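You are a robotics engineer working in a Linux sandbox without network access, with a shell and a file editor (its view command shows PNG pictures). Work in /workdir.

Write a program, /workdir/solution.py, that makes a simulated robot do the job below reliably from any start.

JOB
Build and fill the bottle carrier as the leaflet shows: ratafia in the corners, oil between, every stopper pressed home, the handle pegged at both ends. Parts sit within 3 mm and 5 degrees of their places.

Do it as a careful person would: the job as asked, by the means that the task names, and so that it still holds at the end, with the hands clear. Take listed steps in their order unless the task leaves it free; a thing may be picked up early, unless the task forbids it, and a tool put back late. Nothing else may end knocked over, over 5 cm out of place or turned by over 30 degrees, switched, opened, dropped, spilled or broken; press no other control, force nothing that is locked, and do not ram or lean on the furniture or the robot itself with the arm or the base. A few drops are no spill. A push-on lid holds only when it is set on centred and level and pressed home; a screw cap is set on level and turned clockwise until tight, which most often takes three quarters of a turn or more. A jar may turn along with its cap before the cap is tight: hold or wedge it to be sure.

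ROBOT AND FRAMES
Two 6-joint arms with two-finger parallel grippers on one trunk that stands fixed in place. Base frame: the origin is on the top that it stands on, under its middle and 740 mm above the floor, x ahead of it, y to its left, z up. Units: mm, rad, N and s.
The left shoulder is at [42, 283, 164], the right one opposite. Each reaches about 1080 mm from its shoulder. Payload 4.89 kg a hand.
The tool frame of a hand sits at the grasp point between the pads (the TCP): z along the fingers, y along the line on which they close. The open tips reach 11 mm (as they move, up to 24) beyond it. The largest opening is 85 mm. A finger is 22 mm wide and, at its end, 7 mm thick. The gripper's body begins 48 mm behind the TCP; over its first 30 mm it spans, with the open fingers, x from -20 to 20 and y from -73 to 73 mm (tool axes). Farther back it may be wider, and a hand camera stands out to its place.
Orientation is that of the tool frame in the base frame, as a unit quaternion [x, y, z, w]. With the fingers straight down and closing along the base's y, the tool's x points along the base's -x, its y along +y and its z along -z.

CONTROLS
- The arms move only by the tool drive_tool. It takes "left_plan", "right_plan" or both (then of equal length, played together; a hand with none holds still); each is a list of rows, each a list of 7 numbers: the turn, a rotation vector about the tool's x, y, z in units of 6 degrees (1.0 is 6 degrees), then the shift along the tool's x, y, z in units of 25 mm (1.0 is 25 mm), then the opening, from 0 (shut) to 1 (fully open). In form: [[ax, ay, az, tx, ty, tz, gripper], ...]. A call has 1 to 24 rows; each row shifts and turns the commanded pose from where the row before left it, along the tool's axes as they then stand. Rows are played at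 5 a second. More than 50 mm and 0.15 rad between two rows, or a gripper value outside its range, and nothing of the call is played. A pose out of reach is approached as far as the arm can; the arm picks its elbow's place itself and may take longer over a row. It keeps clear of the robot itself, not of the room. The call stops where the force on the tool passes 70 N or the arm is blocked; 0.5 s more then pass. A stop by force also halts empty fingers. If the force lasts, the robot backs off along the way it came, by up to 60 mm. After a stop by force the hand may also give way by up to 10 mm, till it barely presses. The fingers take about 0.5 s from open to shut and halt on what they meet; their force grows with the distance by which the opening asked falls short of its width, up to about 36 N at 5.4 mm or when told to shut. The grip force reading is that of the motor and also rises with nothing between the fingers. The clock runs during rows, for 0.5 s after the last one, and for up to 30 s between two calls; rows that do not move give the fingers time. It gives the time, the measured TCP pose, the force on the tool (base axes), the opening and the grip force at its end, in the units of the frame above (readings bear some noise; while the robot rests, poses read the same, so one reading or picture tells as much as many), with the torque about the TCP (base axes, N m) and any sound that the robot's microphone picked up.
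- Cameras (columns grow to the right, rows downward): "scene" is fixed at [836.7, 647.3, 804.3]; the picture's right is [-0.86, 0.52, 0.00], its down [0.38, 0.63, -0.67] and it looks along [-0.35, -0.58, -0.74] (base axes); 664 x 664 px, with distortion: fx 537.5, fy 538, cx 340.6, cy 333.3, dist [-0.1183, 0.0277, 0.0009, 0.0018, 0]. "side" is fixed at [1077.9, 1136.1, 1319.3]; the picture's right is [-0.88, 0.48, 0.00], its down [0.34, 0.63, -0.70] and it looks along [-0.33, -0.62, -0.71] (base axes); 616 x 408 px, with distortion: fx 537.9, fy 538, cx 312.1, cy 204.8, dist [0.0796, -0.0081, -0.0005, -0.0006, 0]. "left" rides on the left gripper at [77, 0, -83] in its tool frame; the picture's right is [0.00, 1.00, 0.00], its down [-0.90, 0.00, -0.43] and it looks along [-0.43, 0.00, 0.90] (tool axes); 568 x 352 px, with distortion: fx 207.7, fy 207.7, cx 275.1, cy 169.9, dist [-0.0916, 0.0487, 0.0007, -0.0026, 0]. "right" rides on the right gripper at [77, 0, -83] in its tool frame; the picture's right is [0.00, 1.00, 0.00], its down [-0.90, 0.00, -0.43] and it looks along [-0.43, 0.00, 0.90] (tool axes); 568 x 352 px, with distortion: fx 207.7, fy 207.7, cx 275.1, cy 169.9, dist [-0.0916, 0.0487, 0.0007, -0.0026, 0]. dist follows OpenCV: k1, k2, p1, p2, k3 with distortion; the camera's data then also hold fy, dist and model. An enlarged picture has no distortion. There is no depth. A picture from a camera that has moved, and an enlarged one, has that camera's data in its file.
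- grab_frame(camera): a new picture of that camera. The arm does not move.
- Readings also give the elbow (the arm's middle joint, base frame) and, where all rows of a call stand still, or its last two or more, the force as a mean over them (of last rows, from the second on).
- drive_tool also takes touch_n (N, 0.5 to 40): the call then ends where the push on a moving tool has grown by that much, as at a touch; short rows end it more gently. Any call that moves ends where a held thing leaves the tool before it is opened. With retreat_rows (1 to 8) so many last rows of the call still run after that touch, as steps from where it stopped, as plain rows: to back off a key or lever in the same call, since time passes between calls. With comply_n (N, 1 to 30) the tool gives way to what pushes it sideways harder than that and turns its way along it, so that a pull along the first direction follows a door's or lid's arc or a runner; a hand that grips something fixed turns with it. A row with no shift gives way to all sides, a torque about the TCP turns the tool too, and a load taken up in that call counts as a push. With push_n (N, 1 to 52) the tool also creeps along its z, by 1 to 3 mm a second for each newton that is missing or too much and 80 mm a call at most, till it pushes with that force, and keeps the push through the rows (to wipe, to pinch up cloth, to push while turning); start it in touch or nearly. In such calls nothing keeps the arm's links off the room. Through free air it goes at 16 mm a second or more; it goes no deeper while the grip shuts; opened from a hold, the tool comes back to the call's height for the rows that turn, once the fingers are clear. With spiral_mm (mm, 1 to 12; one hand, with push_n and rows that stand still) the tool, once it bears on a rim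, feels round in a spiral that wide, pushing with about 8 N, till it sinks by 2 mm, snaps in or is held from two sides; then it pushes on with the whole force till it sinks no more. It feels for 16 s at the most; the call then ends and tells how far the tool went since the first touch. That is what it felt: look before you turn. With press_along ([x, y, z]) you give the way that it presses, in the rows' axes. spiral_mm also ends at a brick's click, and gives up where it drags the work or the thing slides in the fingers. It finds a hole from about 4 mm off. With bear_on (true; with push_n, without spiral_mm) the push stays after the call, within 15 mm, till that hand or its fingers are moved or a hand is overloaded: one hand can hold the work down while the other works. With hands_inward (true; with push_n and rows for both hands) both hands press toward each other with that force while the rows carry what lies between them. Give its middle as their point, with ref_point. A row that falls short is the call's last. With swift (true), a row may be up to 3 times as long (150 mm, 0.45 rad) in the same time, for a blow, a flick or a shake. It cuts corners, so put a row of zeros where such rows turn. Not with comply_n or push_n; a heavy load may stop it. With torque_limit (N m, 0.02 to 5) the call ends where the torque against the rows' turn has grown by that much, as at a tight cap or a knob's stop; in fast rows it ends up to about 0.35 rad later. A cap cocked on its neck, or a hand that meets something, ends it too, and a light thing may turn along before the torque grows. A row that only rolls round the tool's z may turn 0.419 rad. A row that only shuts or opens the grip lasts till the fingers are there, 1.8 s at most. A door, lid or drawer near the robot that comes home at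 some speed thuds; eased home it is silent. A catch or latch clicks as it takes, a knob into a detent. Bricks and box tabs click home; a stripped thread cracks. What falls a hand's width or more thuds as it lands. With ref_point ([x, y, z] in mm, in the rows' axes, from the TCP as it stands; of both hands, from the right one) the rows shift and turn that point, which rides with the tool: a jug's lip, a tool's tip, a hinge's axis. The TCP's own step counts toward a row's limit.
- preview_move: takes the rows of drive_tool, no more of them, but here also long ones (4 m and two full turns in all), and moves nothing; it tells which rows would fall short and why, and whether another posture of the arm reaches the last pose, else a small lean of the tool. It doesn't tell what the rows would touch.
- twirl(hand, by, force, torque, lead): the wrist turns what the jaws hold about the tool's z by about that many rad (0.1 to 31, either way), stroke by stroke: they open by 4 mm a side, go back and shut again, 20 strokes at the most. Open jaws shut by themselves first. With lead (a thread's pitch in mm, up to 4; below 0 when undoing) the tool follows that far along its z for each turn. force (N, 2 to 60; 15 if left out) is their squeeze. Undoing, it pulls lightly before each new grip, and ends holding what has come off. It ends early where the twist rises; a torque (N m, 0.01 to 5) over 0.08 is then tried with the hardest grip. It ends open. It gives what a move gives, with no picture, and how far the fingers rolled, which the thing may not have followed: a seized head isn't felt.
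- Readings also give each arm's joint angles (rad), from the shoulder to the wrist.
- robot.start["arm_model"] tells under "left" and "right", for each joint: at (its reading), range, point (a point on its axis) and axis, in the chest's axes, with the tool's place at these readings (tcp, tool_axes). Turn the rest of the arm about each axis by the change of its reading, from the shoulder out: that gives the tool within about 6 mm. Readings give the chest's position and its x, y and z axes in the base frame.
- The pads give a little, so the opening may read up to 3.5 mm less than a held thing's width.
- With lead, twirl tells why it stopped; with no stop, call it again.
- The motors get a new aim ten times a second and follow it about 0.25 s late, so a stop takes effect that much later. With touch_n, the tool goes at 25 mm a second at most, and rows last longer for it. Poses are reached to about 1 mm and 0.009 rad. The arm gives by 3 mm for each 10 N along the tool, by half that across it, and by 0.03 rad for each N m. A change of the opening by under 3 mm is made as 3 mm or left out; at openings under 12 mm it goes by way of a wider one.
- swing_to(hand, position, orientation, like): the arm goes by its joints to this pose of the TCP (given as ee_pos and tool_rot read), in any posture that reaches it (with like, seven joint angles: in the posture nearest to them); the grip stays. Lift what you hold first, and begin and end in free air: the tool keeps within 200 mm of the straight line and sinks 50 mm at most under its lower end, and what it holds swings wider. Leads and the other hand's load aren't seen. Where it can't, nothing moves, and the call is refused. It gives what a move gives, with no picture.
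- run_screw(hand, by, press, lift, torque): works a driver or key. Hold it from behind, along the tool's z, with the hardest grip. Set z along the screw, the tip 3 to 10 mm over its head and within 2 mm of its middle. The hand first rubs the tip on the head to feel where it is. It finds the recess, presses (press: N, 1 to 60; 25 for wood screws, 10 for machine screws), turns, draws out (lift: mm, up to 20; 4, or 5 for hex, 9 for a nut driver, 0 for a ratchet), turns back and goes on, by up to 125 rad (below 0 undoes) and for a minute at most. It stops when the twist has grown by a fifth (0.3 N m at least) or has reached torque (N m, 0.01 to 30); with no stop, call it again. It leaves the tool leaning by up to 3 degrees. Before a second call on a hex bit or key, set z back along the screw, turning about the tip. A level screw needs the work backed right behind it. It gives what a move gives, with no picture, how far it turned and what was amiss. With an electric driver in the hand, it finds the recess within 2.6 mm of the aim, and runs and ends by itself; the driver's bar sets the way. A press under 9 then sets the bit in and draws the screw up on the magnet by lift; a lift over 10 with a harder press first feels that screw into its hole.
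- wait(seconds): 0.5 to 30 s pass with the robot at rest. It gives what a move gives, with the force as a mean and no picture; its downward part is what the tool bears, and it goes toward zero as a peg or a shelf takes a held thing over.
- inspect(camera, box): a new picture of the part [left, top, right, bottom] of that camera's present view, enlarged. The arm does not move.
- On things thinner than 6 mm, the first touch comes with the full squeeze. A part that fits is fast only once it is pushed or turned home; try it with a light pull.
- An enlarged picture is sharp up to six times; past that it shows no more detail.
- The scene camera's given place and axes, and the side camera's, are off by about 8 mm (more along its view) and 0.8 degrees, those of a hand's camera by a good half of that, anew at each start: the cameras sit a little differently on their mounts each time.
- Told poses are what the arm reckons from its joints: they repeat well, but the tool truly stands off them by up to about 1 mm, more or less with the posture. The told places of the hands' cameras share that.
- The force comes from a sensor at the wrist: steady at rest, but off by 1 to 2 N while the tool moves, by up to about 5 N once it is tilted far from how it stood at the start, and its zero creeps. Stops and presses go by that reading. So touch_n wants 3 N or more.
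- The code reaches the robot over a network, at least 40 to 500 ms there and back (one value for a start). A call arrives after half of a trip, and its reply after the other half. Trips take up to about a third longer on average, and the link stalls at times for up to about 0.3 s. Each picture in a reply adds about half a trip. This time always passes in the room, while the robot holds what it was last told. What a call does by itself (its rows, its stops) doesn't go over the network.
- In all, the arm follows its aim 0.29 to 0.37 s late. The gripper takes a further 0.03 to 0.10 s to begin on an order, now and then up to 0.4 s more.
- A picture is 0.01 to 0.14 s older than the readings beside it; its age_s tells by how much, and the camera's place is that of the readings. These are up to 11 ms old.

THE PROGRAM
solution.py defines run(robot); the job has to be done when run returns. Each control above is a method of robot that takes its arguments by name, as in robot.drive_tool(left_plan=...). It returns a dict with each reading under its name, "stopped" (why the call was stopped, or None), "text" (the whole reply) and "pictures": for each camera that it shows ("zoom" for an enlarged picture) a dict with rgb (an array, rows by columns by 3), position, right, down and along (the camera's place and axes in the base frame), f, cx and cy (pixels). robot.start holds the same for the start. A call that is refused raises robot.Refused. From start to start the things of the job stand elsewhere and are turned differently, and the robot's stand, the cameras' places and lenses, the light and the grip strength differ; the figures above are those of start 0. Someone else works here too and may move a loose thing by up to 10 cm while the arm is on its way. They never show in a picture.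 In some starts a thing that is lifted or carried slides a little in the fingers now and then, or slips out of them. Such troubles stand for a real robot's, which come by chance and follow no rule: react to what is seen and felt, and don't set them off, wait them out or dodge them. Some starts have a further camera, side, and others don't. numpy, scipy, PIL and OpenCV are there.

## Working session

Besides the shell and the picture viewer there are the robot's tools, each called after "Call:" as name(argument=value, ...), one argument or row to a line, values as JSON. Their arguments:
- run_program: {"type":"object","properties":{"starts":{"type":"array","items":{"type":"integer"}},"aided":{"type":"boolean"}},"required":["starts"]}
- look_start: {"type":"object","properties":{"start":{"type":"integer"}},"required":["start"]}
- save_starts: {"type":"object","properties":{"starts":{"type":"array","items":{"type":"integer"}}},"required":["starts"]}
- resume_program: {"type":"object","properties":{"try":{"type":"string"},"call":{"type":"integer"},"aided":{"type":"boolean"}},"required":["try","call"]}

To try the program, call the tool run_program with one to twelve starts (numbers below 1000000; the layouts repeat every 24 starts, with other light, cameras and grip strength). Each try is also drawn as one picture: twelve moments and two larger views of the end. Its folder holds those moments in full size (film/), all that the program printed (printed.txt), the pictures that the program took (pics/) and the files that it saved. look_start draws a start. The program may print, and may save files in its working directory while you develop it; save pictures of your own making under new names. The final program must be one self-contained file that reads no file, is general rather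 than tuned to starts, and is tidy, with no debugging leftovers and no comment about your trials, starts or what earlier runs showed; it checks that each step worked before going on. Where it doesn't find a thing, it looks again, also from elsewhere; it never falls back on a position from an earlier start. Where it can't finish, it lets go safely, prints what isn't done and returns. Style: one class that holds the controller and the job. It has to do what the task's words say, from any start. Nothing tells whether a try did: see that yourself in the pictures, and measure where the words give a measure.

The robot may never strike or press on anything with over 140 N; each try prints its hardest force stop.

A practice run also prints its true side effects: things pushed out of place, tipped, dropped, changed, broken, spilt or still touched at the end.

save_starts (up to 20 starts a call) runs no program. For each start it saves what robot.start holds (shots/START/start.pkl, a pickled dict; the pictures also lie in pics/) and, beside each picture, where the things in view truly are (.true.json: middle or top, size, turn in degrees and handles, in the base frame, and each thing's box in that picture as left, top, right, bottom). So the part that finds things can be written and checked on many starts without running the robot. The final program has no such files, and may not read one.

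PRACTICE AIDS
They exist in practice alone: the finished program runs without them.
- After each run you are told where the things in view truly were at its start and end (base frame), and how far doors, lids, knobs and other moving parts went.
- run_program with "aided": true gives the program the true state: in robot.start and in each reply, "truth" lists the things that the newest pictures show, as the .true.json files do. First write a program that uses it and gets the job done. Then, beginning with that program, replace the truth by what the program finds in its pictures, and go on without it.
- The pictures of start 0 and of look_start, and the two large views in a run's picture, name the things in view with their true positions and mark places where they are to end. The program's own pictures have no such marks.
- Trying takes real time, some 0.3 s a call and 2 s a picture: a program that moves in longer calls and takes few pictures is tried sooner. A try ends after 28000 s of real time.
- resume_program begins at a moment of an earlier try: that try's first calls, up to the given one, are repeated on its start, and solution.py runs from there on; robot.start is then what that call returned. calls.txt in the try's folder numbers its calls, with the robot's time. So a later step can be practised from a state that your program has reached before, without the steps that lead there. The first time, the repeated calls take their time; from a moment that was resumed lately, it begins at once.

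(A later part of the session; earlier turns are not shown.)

```bash
cd /workdir; cat dev/p3_vision.py; cat dev/show.py
```

```text
# ---------------------------------------------------------------- fitting shapes to pictures

def make_view(picture, pose, blockers=()):
    """An undistorted picture with its camera's pose and the blocks that hide parts of it."""
    return Bag(rgb=picture["rgb"], pose=pose, f=picture["f"], centre=np.array([picture["cx"], picture["cy"]]),
               blockers=list(blockers), slopes={})


def project(view, points):
    local = (points - view.pose[:3, 3]) @ view.pose[:3, :3]
    return view.centre + view.f * local[..., :2] / np.maximum(local[..., 2:], 1.0)


def in_picture(view, pixels, border=3):
    height, width = view.rgb.shape[:2]
    return ((pixels >= border) & (pixels < [width - 1 - border, height - 1 - border])).all(axis=-1)


def sample(image, pixels):
    where = pixels.astype(np.float32).reshape(-1, pixels.shape[-2], 2)
    values = cv2.remap(image, where, None, cv2.INTER_LINEAR, borderMode=cv2.BORDER_REPLICATE)
    return values.reshape(pixels.shape[:-1] + image.shape[2:])


def contrast(view, pixels, normals, blur, tone):
    """How strong an edge with each normal is at its pixels, relative to the brightness there."""
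    key = round(blur, 1)
    if key not in view.slopes:
        smooth = cv2.GaussianBlur(view.rgb.astype(np.float32), (0, 0), key)
        level = cv2.GaussianBlur(smooth.mean(axis=2), (0, 0), 2 * key + 2)[..., None] + 20
        view.slopes[key] = [cv2.Scharr(smooth, -1, *d) * (key + 0.7) / (13 * level) for d in ((1, 0), (0, 1))]
    across = sum(sample(image, pixels) * normals[..., k:k + 1] for k, image in enumerate(view.slopes[key]))
    return np.linalg.norm(across, axis=-1) / 1.5 if tone is None else np.maximum(-across @ tone, 0)


def outline(part, pose, view, blockers=()):
    """The edge samples of a part that a view shows: points on the part, and outward normals in the picture."""
    eye = apply(inv(pose), view.pose[:3, 3])
    edges = part.edges
    rays = unit(eye - edges[:, :3])
    front1, front2 = (edges[:, 6:9] * rays).sum(1) > 0, (edges[:, 9:12] * rays).sum(1) > 0
    crease = front1 & front2
    keep = ((front1 != front2) | (crease & (edges[:, 12] > 0))) & (abs((edges[:, 3:6] * rays).sum(1)) < 0.97)
    keep &= in_picture(view, project(view, apply(pose, edges[:, :3])), 5)
    edges, crease = edges[keep], crease[keep]
    outward = edges[:, 9:12] + edges[:, 6:9] * np.where(crease, -1, 1)[:, None]
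    points = apply(pose, edges[:, :3])
    seen = ~hidden(eye, edges[:, :3] + 0.7 * (edges[:, 6:9] + edges[:, 9:12]), part.blocks)
    seen &= ~hidden(view.pose[:3, 3], points, view.blockers + list(blockers))
    pixels = project(view, points)
    along = unit(project(view, points + edges[:, 3:6] @ pose[:3, :3].T * 0.1) - pixels)
    normals = np.c_[-along[:, 1], along[:, 0]]
    side = ((project(view, points + outward @ pose[:3, :3].T * 0.1) - pixels) * normals).sum(1)
    return edges[seen, :3], (normals * np.where(side < 0, -1, 1)[:, None])[seen]


def match(part, pose, view, reach, blockers=()):
    """The picture's edge next to each visible sample, within reach (pixels)."""
    points, normals = outline(part, pose, view, blockers)
    if not len(points):
        return Bag(points=points, normals=normals, pixels=normals, found=np.zeros(0, bool), offset=np.zeros(0))
    pixels = project(view, apply(pose, points))
    steps = np.arange(-np.ceil(reach) - 1, np.ceil(reach) + 1.1, 0.5)
    spots = pixels[:, None] + normals[:, None] * steps[:, None]
    along = np.c_[-normals[:, 1], normals[:, 0]][:, None] * 1.5
    profile = sum(contrast(view, spots + along * k, normals[:, None], 0.8, part.tone) for k in (-1, 0, 1)) / 3
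    inner = profile[:, 1:-1]
    peaks = (inner >= profile[:, :-2]) & (inner > profile[:, 2:])
    best = (np.sqrt(inner) * peaks * np.exp(-(steps[1:-1] / reach) ** 2)).argmax(axis=1)
    before, top, after = (profile[np.arange(len(best)), best + k] for k in range(3))
    offset = steps[best + 1] + 0.25 * np.clip((before - after) / np.minimum(before - 2 * top + after, -1e-9), -1, 1)
    found = (top > 0.06) & (top >= before) & (top >= after)
    return Bag(points=points, normals=normals, pixels=pixels + normals * offset[:, None], found=found, offset=offset)


def misfit(view, pose, matches):
    return ((matches.pixels - project(view, apply(pose, matches.points))) * matches.normals).sum(1)[matches.found]


def scale_of(view, pose, part):
    """Pixels for each mm at the part."""
    return view.f / np.linalg.norm(apply(pose, part.edges[:, :3].mean(axis=0)) - view.pose[:3, 3])


def sweep(part, pose, views, span, pivot, blockers, budget):
    """The pose on a grid of +-span round the given one whose edges agree best with the views."""
    arms = part.edges[:, :3] - pivot
    travel = span * np.r_[1, 1, 1, [np.linalg.norm(np.cross(axis, arms), axis=1).max() for axis in (X, Y, Z)]]
    pitch = 0.7
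    while np.prod(2 * np.round(travel / pitch) + 1) > budget:
        pitch *= 1.1
    ticks = [np.linspace(-s, s, 2 * n + 1) if n else [0] for s, n in zip(span, np.round(travel / pitch).astype(int))]
    steps = np.stack(np.meshgrid(*ticks), -1).reshape(-1, 6)
    turns = Rotation.from_rotvec(steps[:, 3:]).as_matrix()
    score = np.zeros(len(steps))
    for view in views:
        points, normals = outline(part, pose, view, blockers)
        if len(points) > 5:
            every = len(points) // 160 + 1
            tried = (points[::every] - pivot) @ turns.transpose(0, 2, 1) + steps[:, None, :3] + pivot
            blur = np.clip(0.45 * pitch * scale_of(view, pose, part), 0.8, 8)
            strength = contrast(view, project(view, apply(pose, tried)), normals[::every], blur, part.tone)
            score += np.tanh(strength / 0.2).sum(axis=1) * np.sqrt(every)
    score *= 1 - 0.04 * ((steps / np.maximum(span, 1e-9)) ** 2).max(axis=1)
    return pose @ shift(*pivot) @ nudge(steps[score.argmax()]) @ shift(*-pivot), pitch


def fit(part, guess, views, span, pivot=(0, 0, 0), blockers=(), budget=2500):
    """The part's pose within about +-span (shift, turn about the pivot, in its own axes) of the guess.

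    Also gives the share of its edges that the pictures bear out, their count and the pose's covariance.
    """
    span, pivot = np.asarray(span, float), np.asarray(pivot, float)
    pose, pitch = sweep(part, guess, views, span, pivot, blockers, budget)
    free = span > 0
    prior = np.diag(1 / span[free] ** 2)
    about = lambda step: shift(*pivot) @ nudge(step) @ shift(*-pivot)
    for reach in (max(1.5 * pitch, 1.5), max(0.7 * pitch, 0.9), 0.6, 0.4):
        scales = [scale_of(view, pose, part) for view in views]
        sets = [match(part, pose, view, max(1.8, reach * s), blockers) for view, s in zip(views, scales)]
        width = np.concatenate([np.full(m.found.sum(), max(0.6, 0.35 * reach * s)) for m, s in zip(sets, scales)])
        errors = lambda at: np.concatenate([misfit(view, at, m) for view, m in zip(views, sets)])
        error = errors(pose)
        slope = np.array([(error - errors(pose @ about(d * 1e-3))) * 1e3 for d in np.eye(6)[free]]).T
        step, drift = np.zeros(6), step_of(shift(*-pivot) @ inv(guess) @ pose @ shift(*pivot))[free]
        for _ in range(6):
            weight = 0.25 / (1 + ((error - slope @ step[free]) / width) ** 2) ** 2
            normal = slope.T @ (slope * weight[:, None]) + prior
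            step[free] = np.linalg.solve(normal, slope.T @ (weight * error) - prior @ drift)
        pose = pose @ about(step)
    close = abs(errors(pose)) < 2 * width
    covariance = np.zeros((6, 6))
    covariance[np.ix_(free, free)] = np.linalg.inv(normal)
    return Bag(pose=pose, share=close.sum() / max(1, sum(len(m.points) for m in sets)), count=close.sum(),
               covariance=covariance)


def calibrate(mount, pad_views, views, carrier):
    """The camera's pose on its hand that best explains its pictures of the pads and of the carrier."""
    part, scale = SHAPES["carrier"], np.array([1, 1, 1, 0.01, 0.01, 0.01])
    fits = [fit(part, carrier, [view], [12, 12, 0, 0, 0, 4 * DEG]) for view in views]
    sights = [(view, f.pose) for view, f in zip(views, fits) if f.count > 100 and f.share > 0.5]
    for reach in (5, 3, 3):
        pads = [(view, match(PADS, view.tool, view, reach)) for view in pad_views]
        rims = [(view, match(part, pose, view, 2)) for view, pose in sights]

        def errors(step):
            for view in pad_views + views:
                view.pose = view.tool @ mount @ nudge(step[:6] * scale)
            at = carrier @ flat(step[6], step[7], step[8] / 100)
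            return np.concatenate([misfit(view, view.tool, m) / 2 for view, m in pads]
                                  + [misfit(view, at, m) for view, m in rims] + [step / 20])

        step = optimize.least_squares(errors, np.zeros(9), loss="cauchy", f_scale=0.5).x
        errors(step)
        mount, carrier = mount @ nudge(step[:6] * scale), carrier @ flat(step[6], step[7], step[8] / 100)
        sights = [(view, carrier) for view, _ in sights]
    return mount if len(sights) > 1 else None


exec(open('/workdir/dev/lib.py').read())
ks=[int(a) for a in sys.argv[2:] if a.isdigit()]
o=dict(a.split('=') for a in sys.argv[2:] if '=' in a)
if 'raw' in o:
    D=dev(sys.argv[1]); mont([draw(dview(D,i),[],float(o.get('z',1))) for i in ks],int(o.get('c',3)))
else: show(sys.argv[1],ks,int(o.get('c',3)),float(o.get('z',1)),'guess' in o)
```

```bash
cd /workdir; python3 dev/show.py 047_start97 68 67 66 c=3 z=1; awk '/PICK .* long divider/{f=1} f' runs/047_start68/log.txt | grep -v "drive.*w 85" | head -42 | cut -c1-190; echo ....; awk '/PICK .* handle/{f=1} f' runs/047_start68/log.txt | grep -v "drive.*w 85" | head -110 | cut -c1-190
```

```text
 134.9 #47 PICK right long divider (381.0 -231.3 12.0|96.8 t0.0) heading 97 tilt 0 cpu 35
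 140.3 #48   drive right {} w 22 -> 22.4 (486.9 -18.4 210.3|-89.5 t0.1) F [0.2 0.6 -0.6]  
 145.7 #50   fit2 long divider [20] sh 1.00 n 290 d [-0.0 -0.2 0.0] [-0.6 -0.0 0.1] (381.1 -231.3 12.0|96.9 t0.6)
 150.4 #52   settle  [0.36 0.30 0.14] [0.15 0.06 0.03]
 152.8 #53   drive right {'touch_n': 6} w None -> 22.4 (380.9 -231.4 62.5|-83.0 t0.4) F [0.0 0.2 0.8]  
 152.8 #53   settle  [-0.04 0.25 -0.66] [0.15 0.06 0.03]
 154.6 #54   drive right {} w 0 -> 4.8 (380.9 -231.3 62.6|-83.0 t0.4) F [0.4 -0.1 1.3]  
 157.0 #55 CHECK
 171.9 #58   watch True (497.6 106.0 287.4|60.0 t30.2)
 171.9 #59   fit3 carrier [21] sh 0.94 n 343 d [-0.3 -0.1 0.0] [0.0 0.0 -0.0] (432.8 -19.2 0.0|90.5 t0.0)
 171.9 #61   fit4 carrier [23] sh 0.82 n 400 d [-0.1 -0.0 0.0] [0.0 0.1 -0.0] (432.9 -19.4 0.0|90.5 t0.1)
 171.9 #61   fit5 long divider [22, 23] sh 0.82 n 302 d [0.2 0.1 0.9] [-0.0 0.2 0.2] (432.5 -19.3 80.8|91.1 t0.4)
 171.9 #61   fit6 long divider [22, 23] sh 0.81 n 302 d [0.1 0.2 0.9] [0.0 0.3 0.2] (432.5 -19.4 80.8|91.1 t0.5)
 176.1 #63   fit7 carrier [24] sh 0.97 n 330 d [-0.1 -0.0 0.0] [0.0 0.0 -0.0] (432.9 -19.4 0.0|90.5 t0.0)
 176.1 #65   fit8 carrier [26] sh 0.82 n 382 d [0.0 0.1 -0.1] [-0.0 0.1 -0.0] (432.8 -19.4 -0.1|90.5 t0.1)
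 176.1 #65   fit9 long divider [25, 26] sh 0.86 n 338 d [-1.7 0.5 -1.0] [-0.0 0.8 0.3] (431.9 -21.7 63.7|90.7 t1.2)
 176.1 #65   fit10 long divider [25, 26] sh 0.88 n 322 d [-1.3 0.1 -0.2] [-0.0 -0.2 -0.1] (432.3 -20.7 64.4|90.4 t0.2)
 180.4 #66   settle  [-0.10 0.29 0.01] [-0.08 0.23 -0.07]
 182.6 #67   drive right {'touch_n': 4} w None -> 4.8 (433.7 -18.6 106.6|-90.0 t1.6) F [-0.7 -0.1 1.1] stopped in row 6 (right hand): TOU 
 187.8 #68   drive right {'push_n': 8, 'spiral_mm': 3, 'press_along': [0.01838054132835214, -0.0023481471458549354, 0.999828306213351]} w None -> 4.8 (433.4 -19.8 86.9|-90.3 t9.7) F [0.6 0.0
 187.8 #68   EXTRA the right tool went since the first touch [-0.5, -1.3, -18.7]
 187.8 #68   SPIRAL (433.4 -19.8 86.9|-90.3 t9.7) ["right joints allow a turn about the tool's z of: [4.014, -1.92]", 'the right tool went since the first touch: [-0.5, -1.3, -18.7]', 'stopp
 194.7 #69   drive right {'push_n': 8, 'spiral_mm': 3, 'press_along': [0.16771395362329278, -0.0017664840166205648, 0.9858341185484822]} w None -> 4.8 (430.5 -19.0 80.2|-90.9 t10.0) F [0.2 0
 194.7 #69   EXTRA the right tool went since the first touch [-3.1, 0.8, -6.2]
 194.7 #69   SPIRAL (430.5 -19.0 80.2|-90.9 t10.0) ["right joints allow a turn about the tool's z of: [4.014, -1.92]", 'the right tool went since the first touch: [-3.1, 0.8, -6.2]', 'stoppe
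 201.2 #72   settle  [0.00 -0.31 0.11] [0.00 -0.17 -0.08]
 203.4 #73   drive right {'touch_n': 4} w None -> 4.8 (432.9 -18.5 103.7|-90.0 t0.8) F [-0.6 0.1 0.2]  
 205.5 #74   drive right {'touch_n': 6} w None -> 4.8 (433.1 -17.9 91.3|-90.0 t1.1) F [0.6 0.2 0.9] stopped in row 6 (right hand): TOU 
 223.1 #75   drive right {'push_n': 8, 'spiral_mm': 3, 'press_along': [0.016259576536815753, -0.002773462187601423, 0.9998639577854266]} w None -> 4.8 (433.6 -17.8 80.8|-87.8 t3.0) F [1.1 1.
 223.1 #75   EXTRA the right tool went since the first touch [0.1, 0.2, -9.3]
 223.1 #75   SPIRAL (433.6 -17.8 80.8|-87.8 t3.0) ["right joints allow a turn about the tool's z of: [4.014, -1.92]", 'the right tool went since the first touch: [0.1, 0.2, -9.3]']
 240.2 #76   drive right {'push_n': 8, 'spiral_mm': 3, 'press_along': [0.052342860344989764, -0.0004142759077545681, 0.9986290869719232]} w None -> 4.8 (433.8 -15.2 81.1|-87.3 t3.0) F [-3.1 
 240.2 #76   EXTRA the right tool went since the first touch [0.0, 2.7, 0.2]
 240.2 #76   SPIRAL (433.8 -15.2 81.1|-87.3 t3.0) ["right joints allow a turn about the tool's z of: [4.014, -1.92]", 'the right tool went since the first touch: [0.0, 2.7, 0.2]']
 242.8 #77   slide_in False short 56.50
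 244.7 #79   fit11 carrier [27] sh 0.36 n 124 d [2.5 6.0 0.0] [0.0 0.0 -3.3] (426.9 -16.9 0.0|87.2 t0.0)
 244.7 #79   fit12 carrier [27] sh 0.37 n 128 d [2.5 4.9 0.4] [0.0 0.0 -3.4] (427.9 -16.9 0.4|87.1 t0.0)
 244.7 #79 PRINT Trouble: the carrier is not where it should be
 244.7 #79 CHECK
 292.4 #95 STOCK True leafle(285.6 59.3 0.0|2.4 t0.0) carrie(420.5 -16.6 0.0|87.2 t0.0) handle(506.1 375.8 12.0|159.7 t0.0) short (424.7 -226.0 12.0|97.0 t0.0) short (469.7 -220.7 12.0|96.8 
 292.4 #95 CHECK
 292.4 #95 CHECK
....
1346.4 #509 PICK left handle (506.2 375.8 12.0|159.6 t0.0) heading -20 tilt 22 cpu 162
1350.9 #510   drive left {} w 50 -> 49.9 (444.0 -68.4 213.5|136.5 t0.3) F [0.1 0.1 -1.4]  
1354.8 #512   fit105 handle [113] sh 0.93 n 166 d [0.6 0.5 0.0] [0.2 0.0 -0.0] (505.5 375.6 12.0|159.6 t0.2)
1357.7 #513   settle  [-0.13 -0.13 0.07] [-0.01 -0.13 -0.18]
1360.1 #514   drive left {'touch_n': 6} w None -> 49.9 (504.7 373.2 184.3|159.5 t21.8) F [-0.2 0.7 -1.2]  
1360.1 #514   settle  [0.12 -0.54 0.56] [-0.01 -0.13 -0.18]
1361.8 #515   drive left {} w 0 -> 17.6 (504.7 373.2 184.5|159.5 t21.8) F [0.0 0.3 -0.2]  
1364.2 #516 CHECK
1373.7 #519   fit106 carrier [114] sh 0.90 n 316 d [-0.3 -0.2 0.0] [0.0 0.0 -0.1] (419.7 -14.9 0.0|86.9 t0.0)
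1378.9 #520   drive left {'touch_n': 7} w None -> 17.6 (424.3 -15.4 252.0|-93.1 t22.2) F [0.5 1.2 -0.4]  
1387.3 #522   watch True (631.0 -70.4 358.7|-14.9 t30.2)
1387.3 #523   fit107 carrier [115] sh 0.93 n 232 d [0.1 0.2 0.0] [0.0 0.0 0.0] (419.5 -14.8 0.0|86.9 t0.0)
1387.3 #525   fit108 carrier [117] sh 0.74 n 291 d [0.1 0.1 -0.0] [0.0 0.0 0.2] (419.4 -14.7 -0.0|87.1 t0.0)
1387.3 #525   fit109 handle [116, 117] sh 0.74 n 249 d [-1.0 -0.5 0.6] [3.9 -0.4 -0.0] (429.9 -16.0 80.8|-93.0 t3.6)
1387.3 #525   fit110 handle [116, 117] sh 0.72 n 243 d [-0.9 -0.2 -2.0] [3.8 -0.3 0.1] (430.0 -15.9 78.3|-92.9 t3.5)
1391.5 #527   fit111 carrier [118] sh 0.91 n 223 d [0.0 -0.1 0.0] [0.0 0.0 0.0] (419.6 -14.8 0.0|87.0 t0.0)
1391.5 #529   fit112 carrier [120] sh 0.75 n 275 d [0.0 0.1 -0.1] [0.0 0.0 0.1] (419.4 -14.8 -0.1|87.1 t0.0)
1391.5 #529   fit113 handle [119, 120] sh 0.72 n 246 d [0.4 -0.3 -0.5] [0.1 -0.1 -0.0] (422.2 -15.8 67.5|-93.2 t0.7)
1391.5 #529   fit114 handle [119, 120] sh 0.69 n 232 d [0.2 -0.3 -0.9] [0.2 -0.1 0.3] (422.4 -15.9 67.1|-92.9 t0.8)
1400.9 #533   settle [-0.4 -1.0 1.9][-0.3 0.5 0.5] [0.14 -1.31 -0.88] [-0.41 -0.07 0.01]
1403.1 #534   drive left {'touch_n': 4} w None -> 17.6 (423.6 -14.1 226.2|-93.1 t25.5) F [-0.3 0.4 -0.9] stopped in row 6 (left hand): TOUC 
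1404.5 #535   drive left {'touch_n': 6} w None -> 17.6 (423.2 -13.5 225.1|-93.1 t25.3) F [0.6 0.2 0.2] stopped in row 3 (left hand): TOUC 
1422.1 #536   drive left {'push_n': 8, 'spiral_mm': 3, 'press_along': [0.004848504244441436, -0.4329384387539523, 0.9014104504918288]} w None -> 17.2 (424.7 -11.6 224.4|-91.9 t25.8) F [-0.4 
1422.1 #536   EXTRA the left tool went since the first touch [1.4, 1.9, -0.8]
1422.1 #536   SPIRAL (424.7 -11.6 224.4|-91.9 t25.8) ["left joints allow a turn about the tool's z of: [5.061, -0.873]", 'the left tool went since the first touch: [1.4, 1.9, -0.8]']
1439.2 #537   drive left {'push_n': 8, 'spiral_mm': 3, 'press_along': [0.006830308644321853, -0.4358153055732838, 0.9000102034487656]} w None -> 17.2 (425.0 -12.0 223.3|-94.7 t25.1) F [0.3 -
1439.2 #537   EXTRA the left tool went since the first touch [0.3, -0.5, -1.0]
1439.2 #537   SPIRAL (425.0 -12.0 223.3|-94.7 t25.1) ["left joints allow a turn about the tool's z of: [4.887, -1.047]", 'the left tool went since the first touch: [0.3, -0.5, -1.0]']
1446.8 #541   settle [0.6 0.4 0.7] [0.65 0.34 0.25] [0.06 -0.24 -0.03]
1449.0 #542   drive left {'touch_n': 4} w None -> 17.2 (425.3 -15.1 224.2|-93.0 t26.1) F [-0.5 0.7 -0.3]  
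1450.4 #543   drive left {'touch_n': 6} w None -> 17.2 (425.1 -15.3 223.5|-93.0 t26.1) F [0.1 0.3 0.0] stopped in row 3 (left hand): TOUC 
1468.0 #544   drive left {'push_n': 8, 'spiral_mm': 3, 'press_along': [0.003757614874206936, -0.4388341109684517, 0.8985602391498224]} w None -> 17.2 (426.9 -17.2 222.4|-92.7 t25.8) F [1.7 6
1468.0 #544   EXTRA the left tool went since the first touch [1.6, -1.2, -0.9]
1468.0 #544   SPIRAL (426.9 -17.2 222.4|-92.7 t25.8) ["left joints allow a turn about the tool's z of: [5.061, -1.047]", 'the left tool went since the first touch: [1.6, -1.2, -0.9]']
1485.1 #545   drive left {'push_n': 8, 'spiral_mm': 3, 'press_along': [0.002322912904771657, -0.434528769806534, 0.9006549573982574]} w None -> 17.2 (421.3 -15.9 220.7|-93.3 t26.9) F [-0.7 0
1485.1 #545   EXTRA the left tool went since the first touch [-5.6, 1.2, -1.7]
1485.1 #545   SPIRAL (421.3 -15.9 220.7|-93.3 t26.9) ["left joints allow a turn about the tool's z of: [5.061, -1.047]", 'the left tool went since the first touch: [-5.6, 1.2, -1.7]']
1487.3 #546   slide_in False short 49.95
1489.2 #548   fit115 carrier [121] sh 0.83 n 217 d [0.1 -0.2 0.0] [0.0 0.0 -0.1] (419.7 -14.7 0.0|86.9 t0.0)
1489.2 #550   fit116 carrier [123] sh 0.72 n 265 d [-0.0 0.3 -0.2] [0.0 -0.0 0.2] (419.4 -14.7 -0.2|87.0 t0.0)
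1489.2 #550   fit117 handle [122, 123] sh 0.58 n 213 d [2.8 0.2 0.3] [2.0 1.9 1.1] (424.9 -12.2 65.5|-92.1 t2.6)
1489.2 #550   fit118 handle [122, 123] sh 0.63 n 225 d [1.9 0.3 0.9] [1.1 1.4 2.0] (422.5 -12.5 66.0|-91.2 t1.7)
1498.6 #554   settle [0.4 -0.5 -0.5][-0.1 0.1 0.6] [-0.22 0.19 0.41] [0.03 0.11 0.14]
1500.7 #555   drive left {'touch_n': 4} w None -> 17.2 (425.1 -13.3 224.1|-94.2 t28.1) F [0.5 1.2 -1.4]  
1502.2 #556   drive left {'touch_n': 6} w None -> 17.2 (425.1 -13.7 221.0|-94.2 t28.2) F [0.4 0.8 0.5] stopped in row 3 (left hand): TOUC 
1519.8 #557   drive left {'push_n': 8, 'spiral_mm': 3, 'press_along': [-0.029354400978236137, -0.4686504498133064, 0.882895846084347]} w None -> 17.2 (427.0 -14.5 219.9|-92.7 t28.2) F [0.2 4
1519.8 #557   EXTRA the left tool went since the first touch [1.6, -0.9, -1.0]
1519.8 #557   SPIRAL (427.0 -14.5 219.9|-92.7 t28.2) ["left joints allow a turn about the tool's z of: [4.887, -1.047]", 'the left tool went since the first touch: [1.6, -0.9, -1.0]']
1537.1 #558   drive left {'push_n': 8, 'spiral_mm': 3, 'press_along': [-0.029187442797913438, -0.47130018154629433, 0.8814897798938728]} w None -> 17.2 (425.6 -12.6 218.4|-93.8 t28.2) F [-0.
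1537.1 #558   EXTRA the left tool went since the first touch [-1.5, 2.0, -1.4]
1537.1 #558   SPIRAL (425.6 -12.6 218.4|-93.8 t28.2) ["left joints allow a turn about the tool's z of: [4.887, -1.047]", 'the left tool went since the first touch: [-1.5, 2.0, -1.4]']
1544.7 #562   settle [0.3 0.9 0.3] [0.71 0.16 0.32] [0.12 -0.07 -0.16]
1546.9 #563   drive left {'touch_n': 4} w None -> 17.2 (426.2 -11.5 223.8|-94.4 t28.2) F [0.4 0.8 -0.7]  
1548.5 #564   drive left {'touch_n': 6} w None -> 17.2 (426.2 -11.4 218.5|-94.4 t28.2) F [0.4 0.9 0.5] stopped in row 4 (left hand): TOUC 
1566.0 #565   drive left {'push_n': 8, 'spiral_mm': 3, 'press_along': [-0.02920981961280605, -0.46991755947545644, 0.8822268833666417]} w None -> 17.2 (425.6 -12.9 217.4|-92.9 t27.8) F [1.3 
1566.0 #565   EXTRA the left tool went since the first touch [-1.0, -1.4, -1.1]
1566.0 #565   SPIRAL (425.6 -12.9 217.4|-92.9 t27.8) ["left joints allow a turn about the tool's z of: [5.061, -1.047]", 'the left tool went since the first touch: [-1.0, -1.4, -1.1]']
1583.2 #566   drive left {'push_n': 8, 'spiral_mm': 3, 'press_along': [-0.028665960322677098, -0.4648944035745408, 0.8849019472483098]} w None -> 17.2 (427.2 -11.8 216.6|-91.5 t28.1) F [-0.6
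1583.2 #566   EXTRA the left tool went since the first touch [1.5, 1.3, -0.8]
1583.2 #566   SPIRAL (427.2 -11.8 216.6|-91.5 t28.1) ["left joints allow a turn about the tool's z of: [5.061, -1.047]", 'the left tool went since the first touch: [1.5, 1.3, -0.8]']
1585.3 #567   slide_in False short 50.20
1587.3 #569   fit119 carrier [124] sh 0.90 n 236 d [-0.1 0.1 0.0] [0.0 0.0 0.0] (419.6 -14.8 0.0|86.9 t0.0)
1587.3 #571   fit120 carrier [126] sh 0.78 n 287 d [0.1 0.2 -0.1] [0.0 -0.0 0.1] (419.5 -14.6 -0.1|87.0 t0.0)
1587.3 #571   fit121 handle [125, 126] sh 0.68 n 214 d [-0.2 0.4 -0.7] [-0.4 -0.1 2.3] (419.2 -15.0 64.0|-90.6 t0.5)
1587.3 #571   fit122 handle [125, 126] sh 0.61 n 200 d [-0.5 -0.1 -1.0] [-0.9 -0.2 1.2] (417.5 -15.1 63.7|-91.8 t0.9)
1593.1 #573   settle  [-0.86 -0.63 0.09] [-0.27 0.27 0.11]
1595.3 #574   drive left {'touch_n': 4} w None -> 17.2 (425.0 -13.4 224.3|-96.6 t27.3) F [0.3 0.7 -0.7]  
1597.1 #575   drive left {'touch_n': 6} w None -> 17.2 (424.7 -13.3 216.5|-96.6 t27.3) F [0.5 -0.2 0.2] stopped in row 4 (left hand): TOUC 
1614.6 #576   drive left {'push_n': 8, 'spiral_mm': 3, 'press_along': [-0.025757430410300684, -0.46158643026595947, 0.886721220098508]} w None -> 17.2 (426.1 -14.9 214.9|-97.6 t27.1) F [0.7 
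1614.6 #576   EXTRA the left tool went since the first touch [1.2, -1.6, -1.7]
1614.6 #576   SPIRAL (426.1 -14.9 214.9|-97.6 t27.1) ["left joints allow a turn about the tool's z of: [4.887, -1.047]", 'the left tool went since the first touch: [1.2, -1.6, -1.7]']
1631.8 #577   drive left {'push_n': 8, 'spiral_mm': 3, 'press_along': [-0.02461151046014215, -0.45467338453808626, 0.8903181380526579]} w None -> 17.2 (424.4 -15.4 213.6|-95.7 t27.2) F [0.3 
1631.8 #577   EXTRA the left tool went since the first touch [-1.7, -0.3, -1.3]
1631.8 #577   SPIRAL (424.4 -15.4 213.6|-95.7 t27.2) ["left joints allow a turn about the tool's z of: [4.887, -1.047]", 'the left tool went since the first touch: [-1.7, -0.3, -1.3]']
1637.9 #580   settle  [-0.51 0.18 0.29] [0.06 0.27 0.02]
1640.0 #581   drive left {'touch_n': 4} w None -> 17.2 (424.8 -12.0 225.1|-96.7 t27.7) F [-0.4 0.2 -0.3]  
1641.8 #582   drive left {'touch_n': 6} w None -> 17.2 (424.7 -12.1 215.5|-96.8 t27.6) F [0.0 0.3 -0.7] stopped in row 5 (left hand): TOUC 
1659.3 #583   drive left {'push_n': 8, 'spiral_mm': 3, 'press_along': [-0.025958952216822487, -0.46312307266156455, 0.8859137386722902]} w None -> 17.6 (430.0 -5.4 213.8|-95.8 t27.5) F [-1.2
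1659.3 #583   EXTRA the left tool went since the first touch [4.9, 5.9, -1.2]
1659.3 #583   SPIRAL (430.0 -5.4 213.8|-95.8 t27.5) ["left joints allow a turn about the tool's z of: [4.887, -1.047]", 'the left tool went since the first touch: [4.9, 5.9, -1.2]']
1676.5 #584   drive left {'push_n': 8, 'spiral_mm': 3, 'press_along': [-0.010157793197902748, -0.4619022685337677, 0.8868726591572816]} w None -> 17.2 (429.6 -3.0 213.3|-96.3 t27.5) F [-0.8 
1676.5 #584   EXTRA the left tool went since the first touch [-0.4, 2.5, -0.3]
1676.5 #584   SPIRAL (429.6 -3.0 213.3|-96.3 t27.5) ["left joints allow a turn about the tool's z of: [4.887, -1.047]", 'the left tool went since the first touch: [-0.4, 2.5, -0.3]']
1678.9 #585   slide_in False short 50.36
1678.9 #585 PRINT Trouble: the handle does not go in
1678.9 #585 CHECK
1726.6 #601 STOCK True leafle(286.4 59.5 0.0|2.5 t0.0) carrie(419.9 -14.8 0.0|87.0 t0.0) peg(642.1 33.1 9.0|-101.2 t0.0) peg(549.2 -34.3 9.0|-95.6 t0.0)
1726.6 #601 CHECK
1726.6 #601 CHECK
1735.3 #603   fit123 carrier [133] sh 0.96 n 334 d [0.0 0.4 0.0] [0.0 0.0 -0.1] (419.5 -14.8 0.0|86.9 t0.0)
1740.4 #604   drive left {'touch_n': 7} w None -> 17.2 (425.6 -13.3 251.8|-96.5 t27.7) F [0.0 -0.1 0.2]  
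1749.0 #606   watch True (631.2 -71.4 358.1|-15.1 t30.2)
1749.0 #607   fit124 carrier [134] sh 0.94 n 247 d [-0.1 -0.5 0.0] [0.0 0.0 0.0] (420.0 -14.9 0.0|86.9 t0.0)
1749.0 #609   fit125 carrier [136] sh 0.80 n 311 d [-0.3 0.3 0.1] [0.0 0.0 0.2] (419.7 -15.2 0.1|87.1 t0.0)
1749.0 #609   fit126 handle [135, 136] sh 0.66 n 201 d [0.4 -0.3 0.1] [-1.0 -1.3 0.7] (416.9 -19.4 80.5|-92.3 t1.8)
1749.0 #609   fit127 handle [135, 136] sh 0.66 n 196 d [-0.1 0.0 1.9] [-1.3 -1.5 0.9] (416.6 -19.3 82.3|-92.1 t2.1)
1753.2 #611   fit128 carrier [137] sh 0.92 n 216 d [-0.0 0.5 0.0] [0.0 0.0 -0.0] (419.5 -14.9 0.0|86.9 t0.0)
1753.2 #613   fit129 carrier [139] sh 0.77 n 283 d [-0.2 -0.1 -0.2] [0.0 -0.0 0.2] (419.5 -15.1 -0.2|87.0 t0.0)
1753.2 #613   fit130 handle [138, 139] sh 0.61 n 188 d [-0.1 -0.6 0.3] [0.0 -0.2 0.2] (419.4 -15.3 65.3|-92.7 t0.3)
1753.2 #613   fit131 handle [138, 139] sh 0.59 n 188 d [-0.2 -0.3 -4.9] [0.1 -0.4 0.1] (419.9 -15.9 60.1|-92.8 t0.5)
1759.1 #615   settle  [0.00 -0.91 -0.47] [-0.22 -0.05 0.05]
1761.3 #616   drive left {'touch_n': 4} w None -> 17.2 (424.3 -13.2 223.7|-97.5 t26.5) F [0.3 0.9 -0.2]  
1763.0 #617   drive left {'touch_n': 6} w None -> 17.2 (424.3 -13.6 217.0|-97.5 t26.5) F [0.0 0.2 0.7] stopped in row 4 (left hand): TOUC 
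1780.5 #618   drive left {'push_n': 8, 'spiral_mm': 3, 'press_along': [-1.214889619135954e-05, -0.44789212867396966, 0.8940876024888765]} w None -> 17.2 (424.3 -13.1 215.7|-96.3 t26.0) F [0.
1780.5 #618   EXTRA the left tool went since the first touch [-0.3, 0.4, -1.4]
1780.5 #618   SPIRAL (424.3 -13.1 215.7|-96.3 t26.0) ["left joints allow a turn about the tool's z of: [4.887, -1.047]", 'the left tool went since the first touch: [-0.3, 0.4, -1.4]']
1797.7 #619   drive left {'push_n': 8, 'spiral_mm': 3, 'press_along': [-0.00215142772022639, -0.4386673144943445, 0.8986469599086643]} w None -> 17.2 (423.4 -16.9 210.7|-93.0 t26.3) F [-0.7 
1797.7 #619   EXTRA the left tool went since the first touch [-0.8, -4.0, -5.2]
1797.7 #619   SPIRAL (423.4 -16.9 210.7|-93.0 t26.3) ["left joints allow a turn about the tool's z of: [5.061, -1.047]", 'the left tool went since the first touch: [-0.8, -4.0, -5.2]']
1802.0 #621   settle  [-0.05 -0.27 0.74] [-0.04 -0.04 -0.03]
```

View /tmp/m.png

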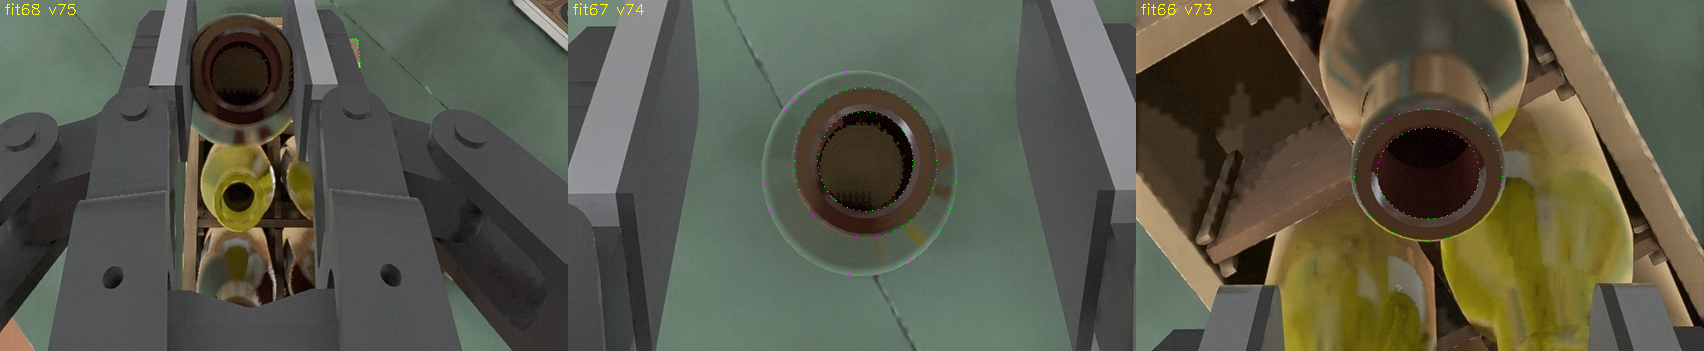

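```bash
cd /workdir; python3 dev/show.py 047_start68 109 114 118 c=2 z=1.6; for d in runs/039* runs/047*; do echo $d $(grep "PICK .* handle" $d/log.txt | head -1 | cut -d')' -f2) $(grep -E "fit[0-9]+ handle \[[0-9]+, " $d/log.txt | head -4 | awk '{print $8}') $(awk '/PICK .* handle/{f=1} /PICK .* peg/{if(f)exit} f' $d/log.txt | grep -c SPIRAL); done
```

```text
runs/039_start120 heading 2 tilt 45 cpu 172 0.89 0.89 0.93 0.93 0
runs/039_start135 heading -16 tilt 0 cpu 140 0.53 0.93 0.87 0.87 1
runs/039_start43 heading -17 tilt 0 cpu 137 0.94 0.92 0.95 0.95 0
runs/039_start44 heading -20 tilt 22 cpu 143 0.87 0.88 0.87 0.87 0
runs/039_start45 heading 14 tilt 0 cpu 141 0.92 0.98 0.94 0.95 0
runs/039_start46 heading 14 tilt 0 cpu 126 0.98 0.98 0.99 0.99 0
runs/039_start47 heading -28 tilt 0 cpu 126 0.89 0.92 0.88 0.95 0
runs/039_start60 heading 12 tilt 0 cpu 125 0.96 0.95 0.94 0.94 0
runs/047_start144 0
runs/047_start159 heading -16 tilt 0 cpu 196 182, 187] 216, 0
runs/047_start66 heading -3 tilt 18 cpu 161 0.85 0.90 0.87 0.87 0
runs/047_start67 heading -17 tilt 0 cpu 188 0.91 0.95 0.90 0.91 1
runs/047_start68 heading -20 tilt 22 cpu 162 0.74 0.72 0.72 0.69 26
runs/047_start69 heading 14 tilt 0 cpu 135 0.90 0.89 0.91 0.91 0
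runs/047_start71 heading -28 tilt 22 cpu 130 0.89 0.89 0.90 0.90 1
runs/047_start97 0
```

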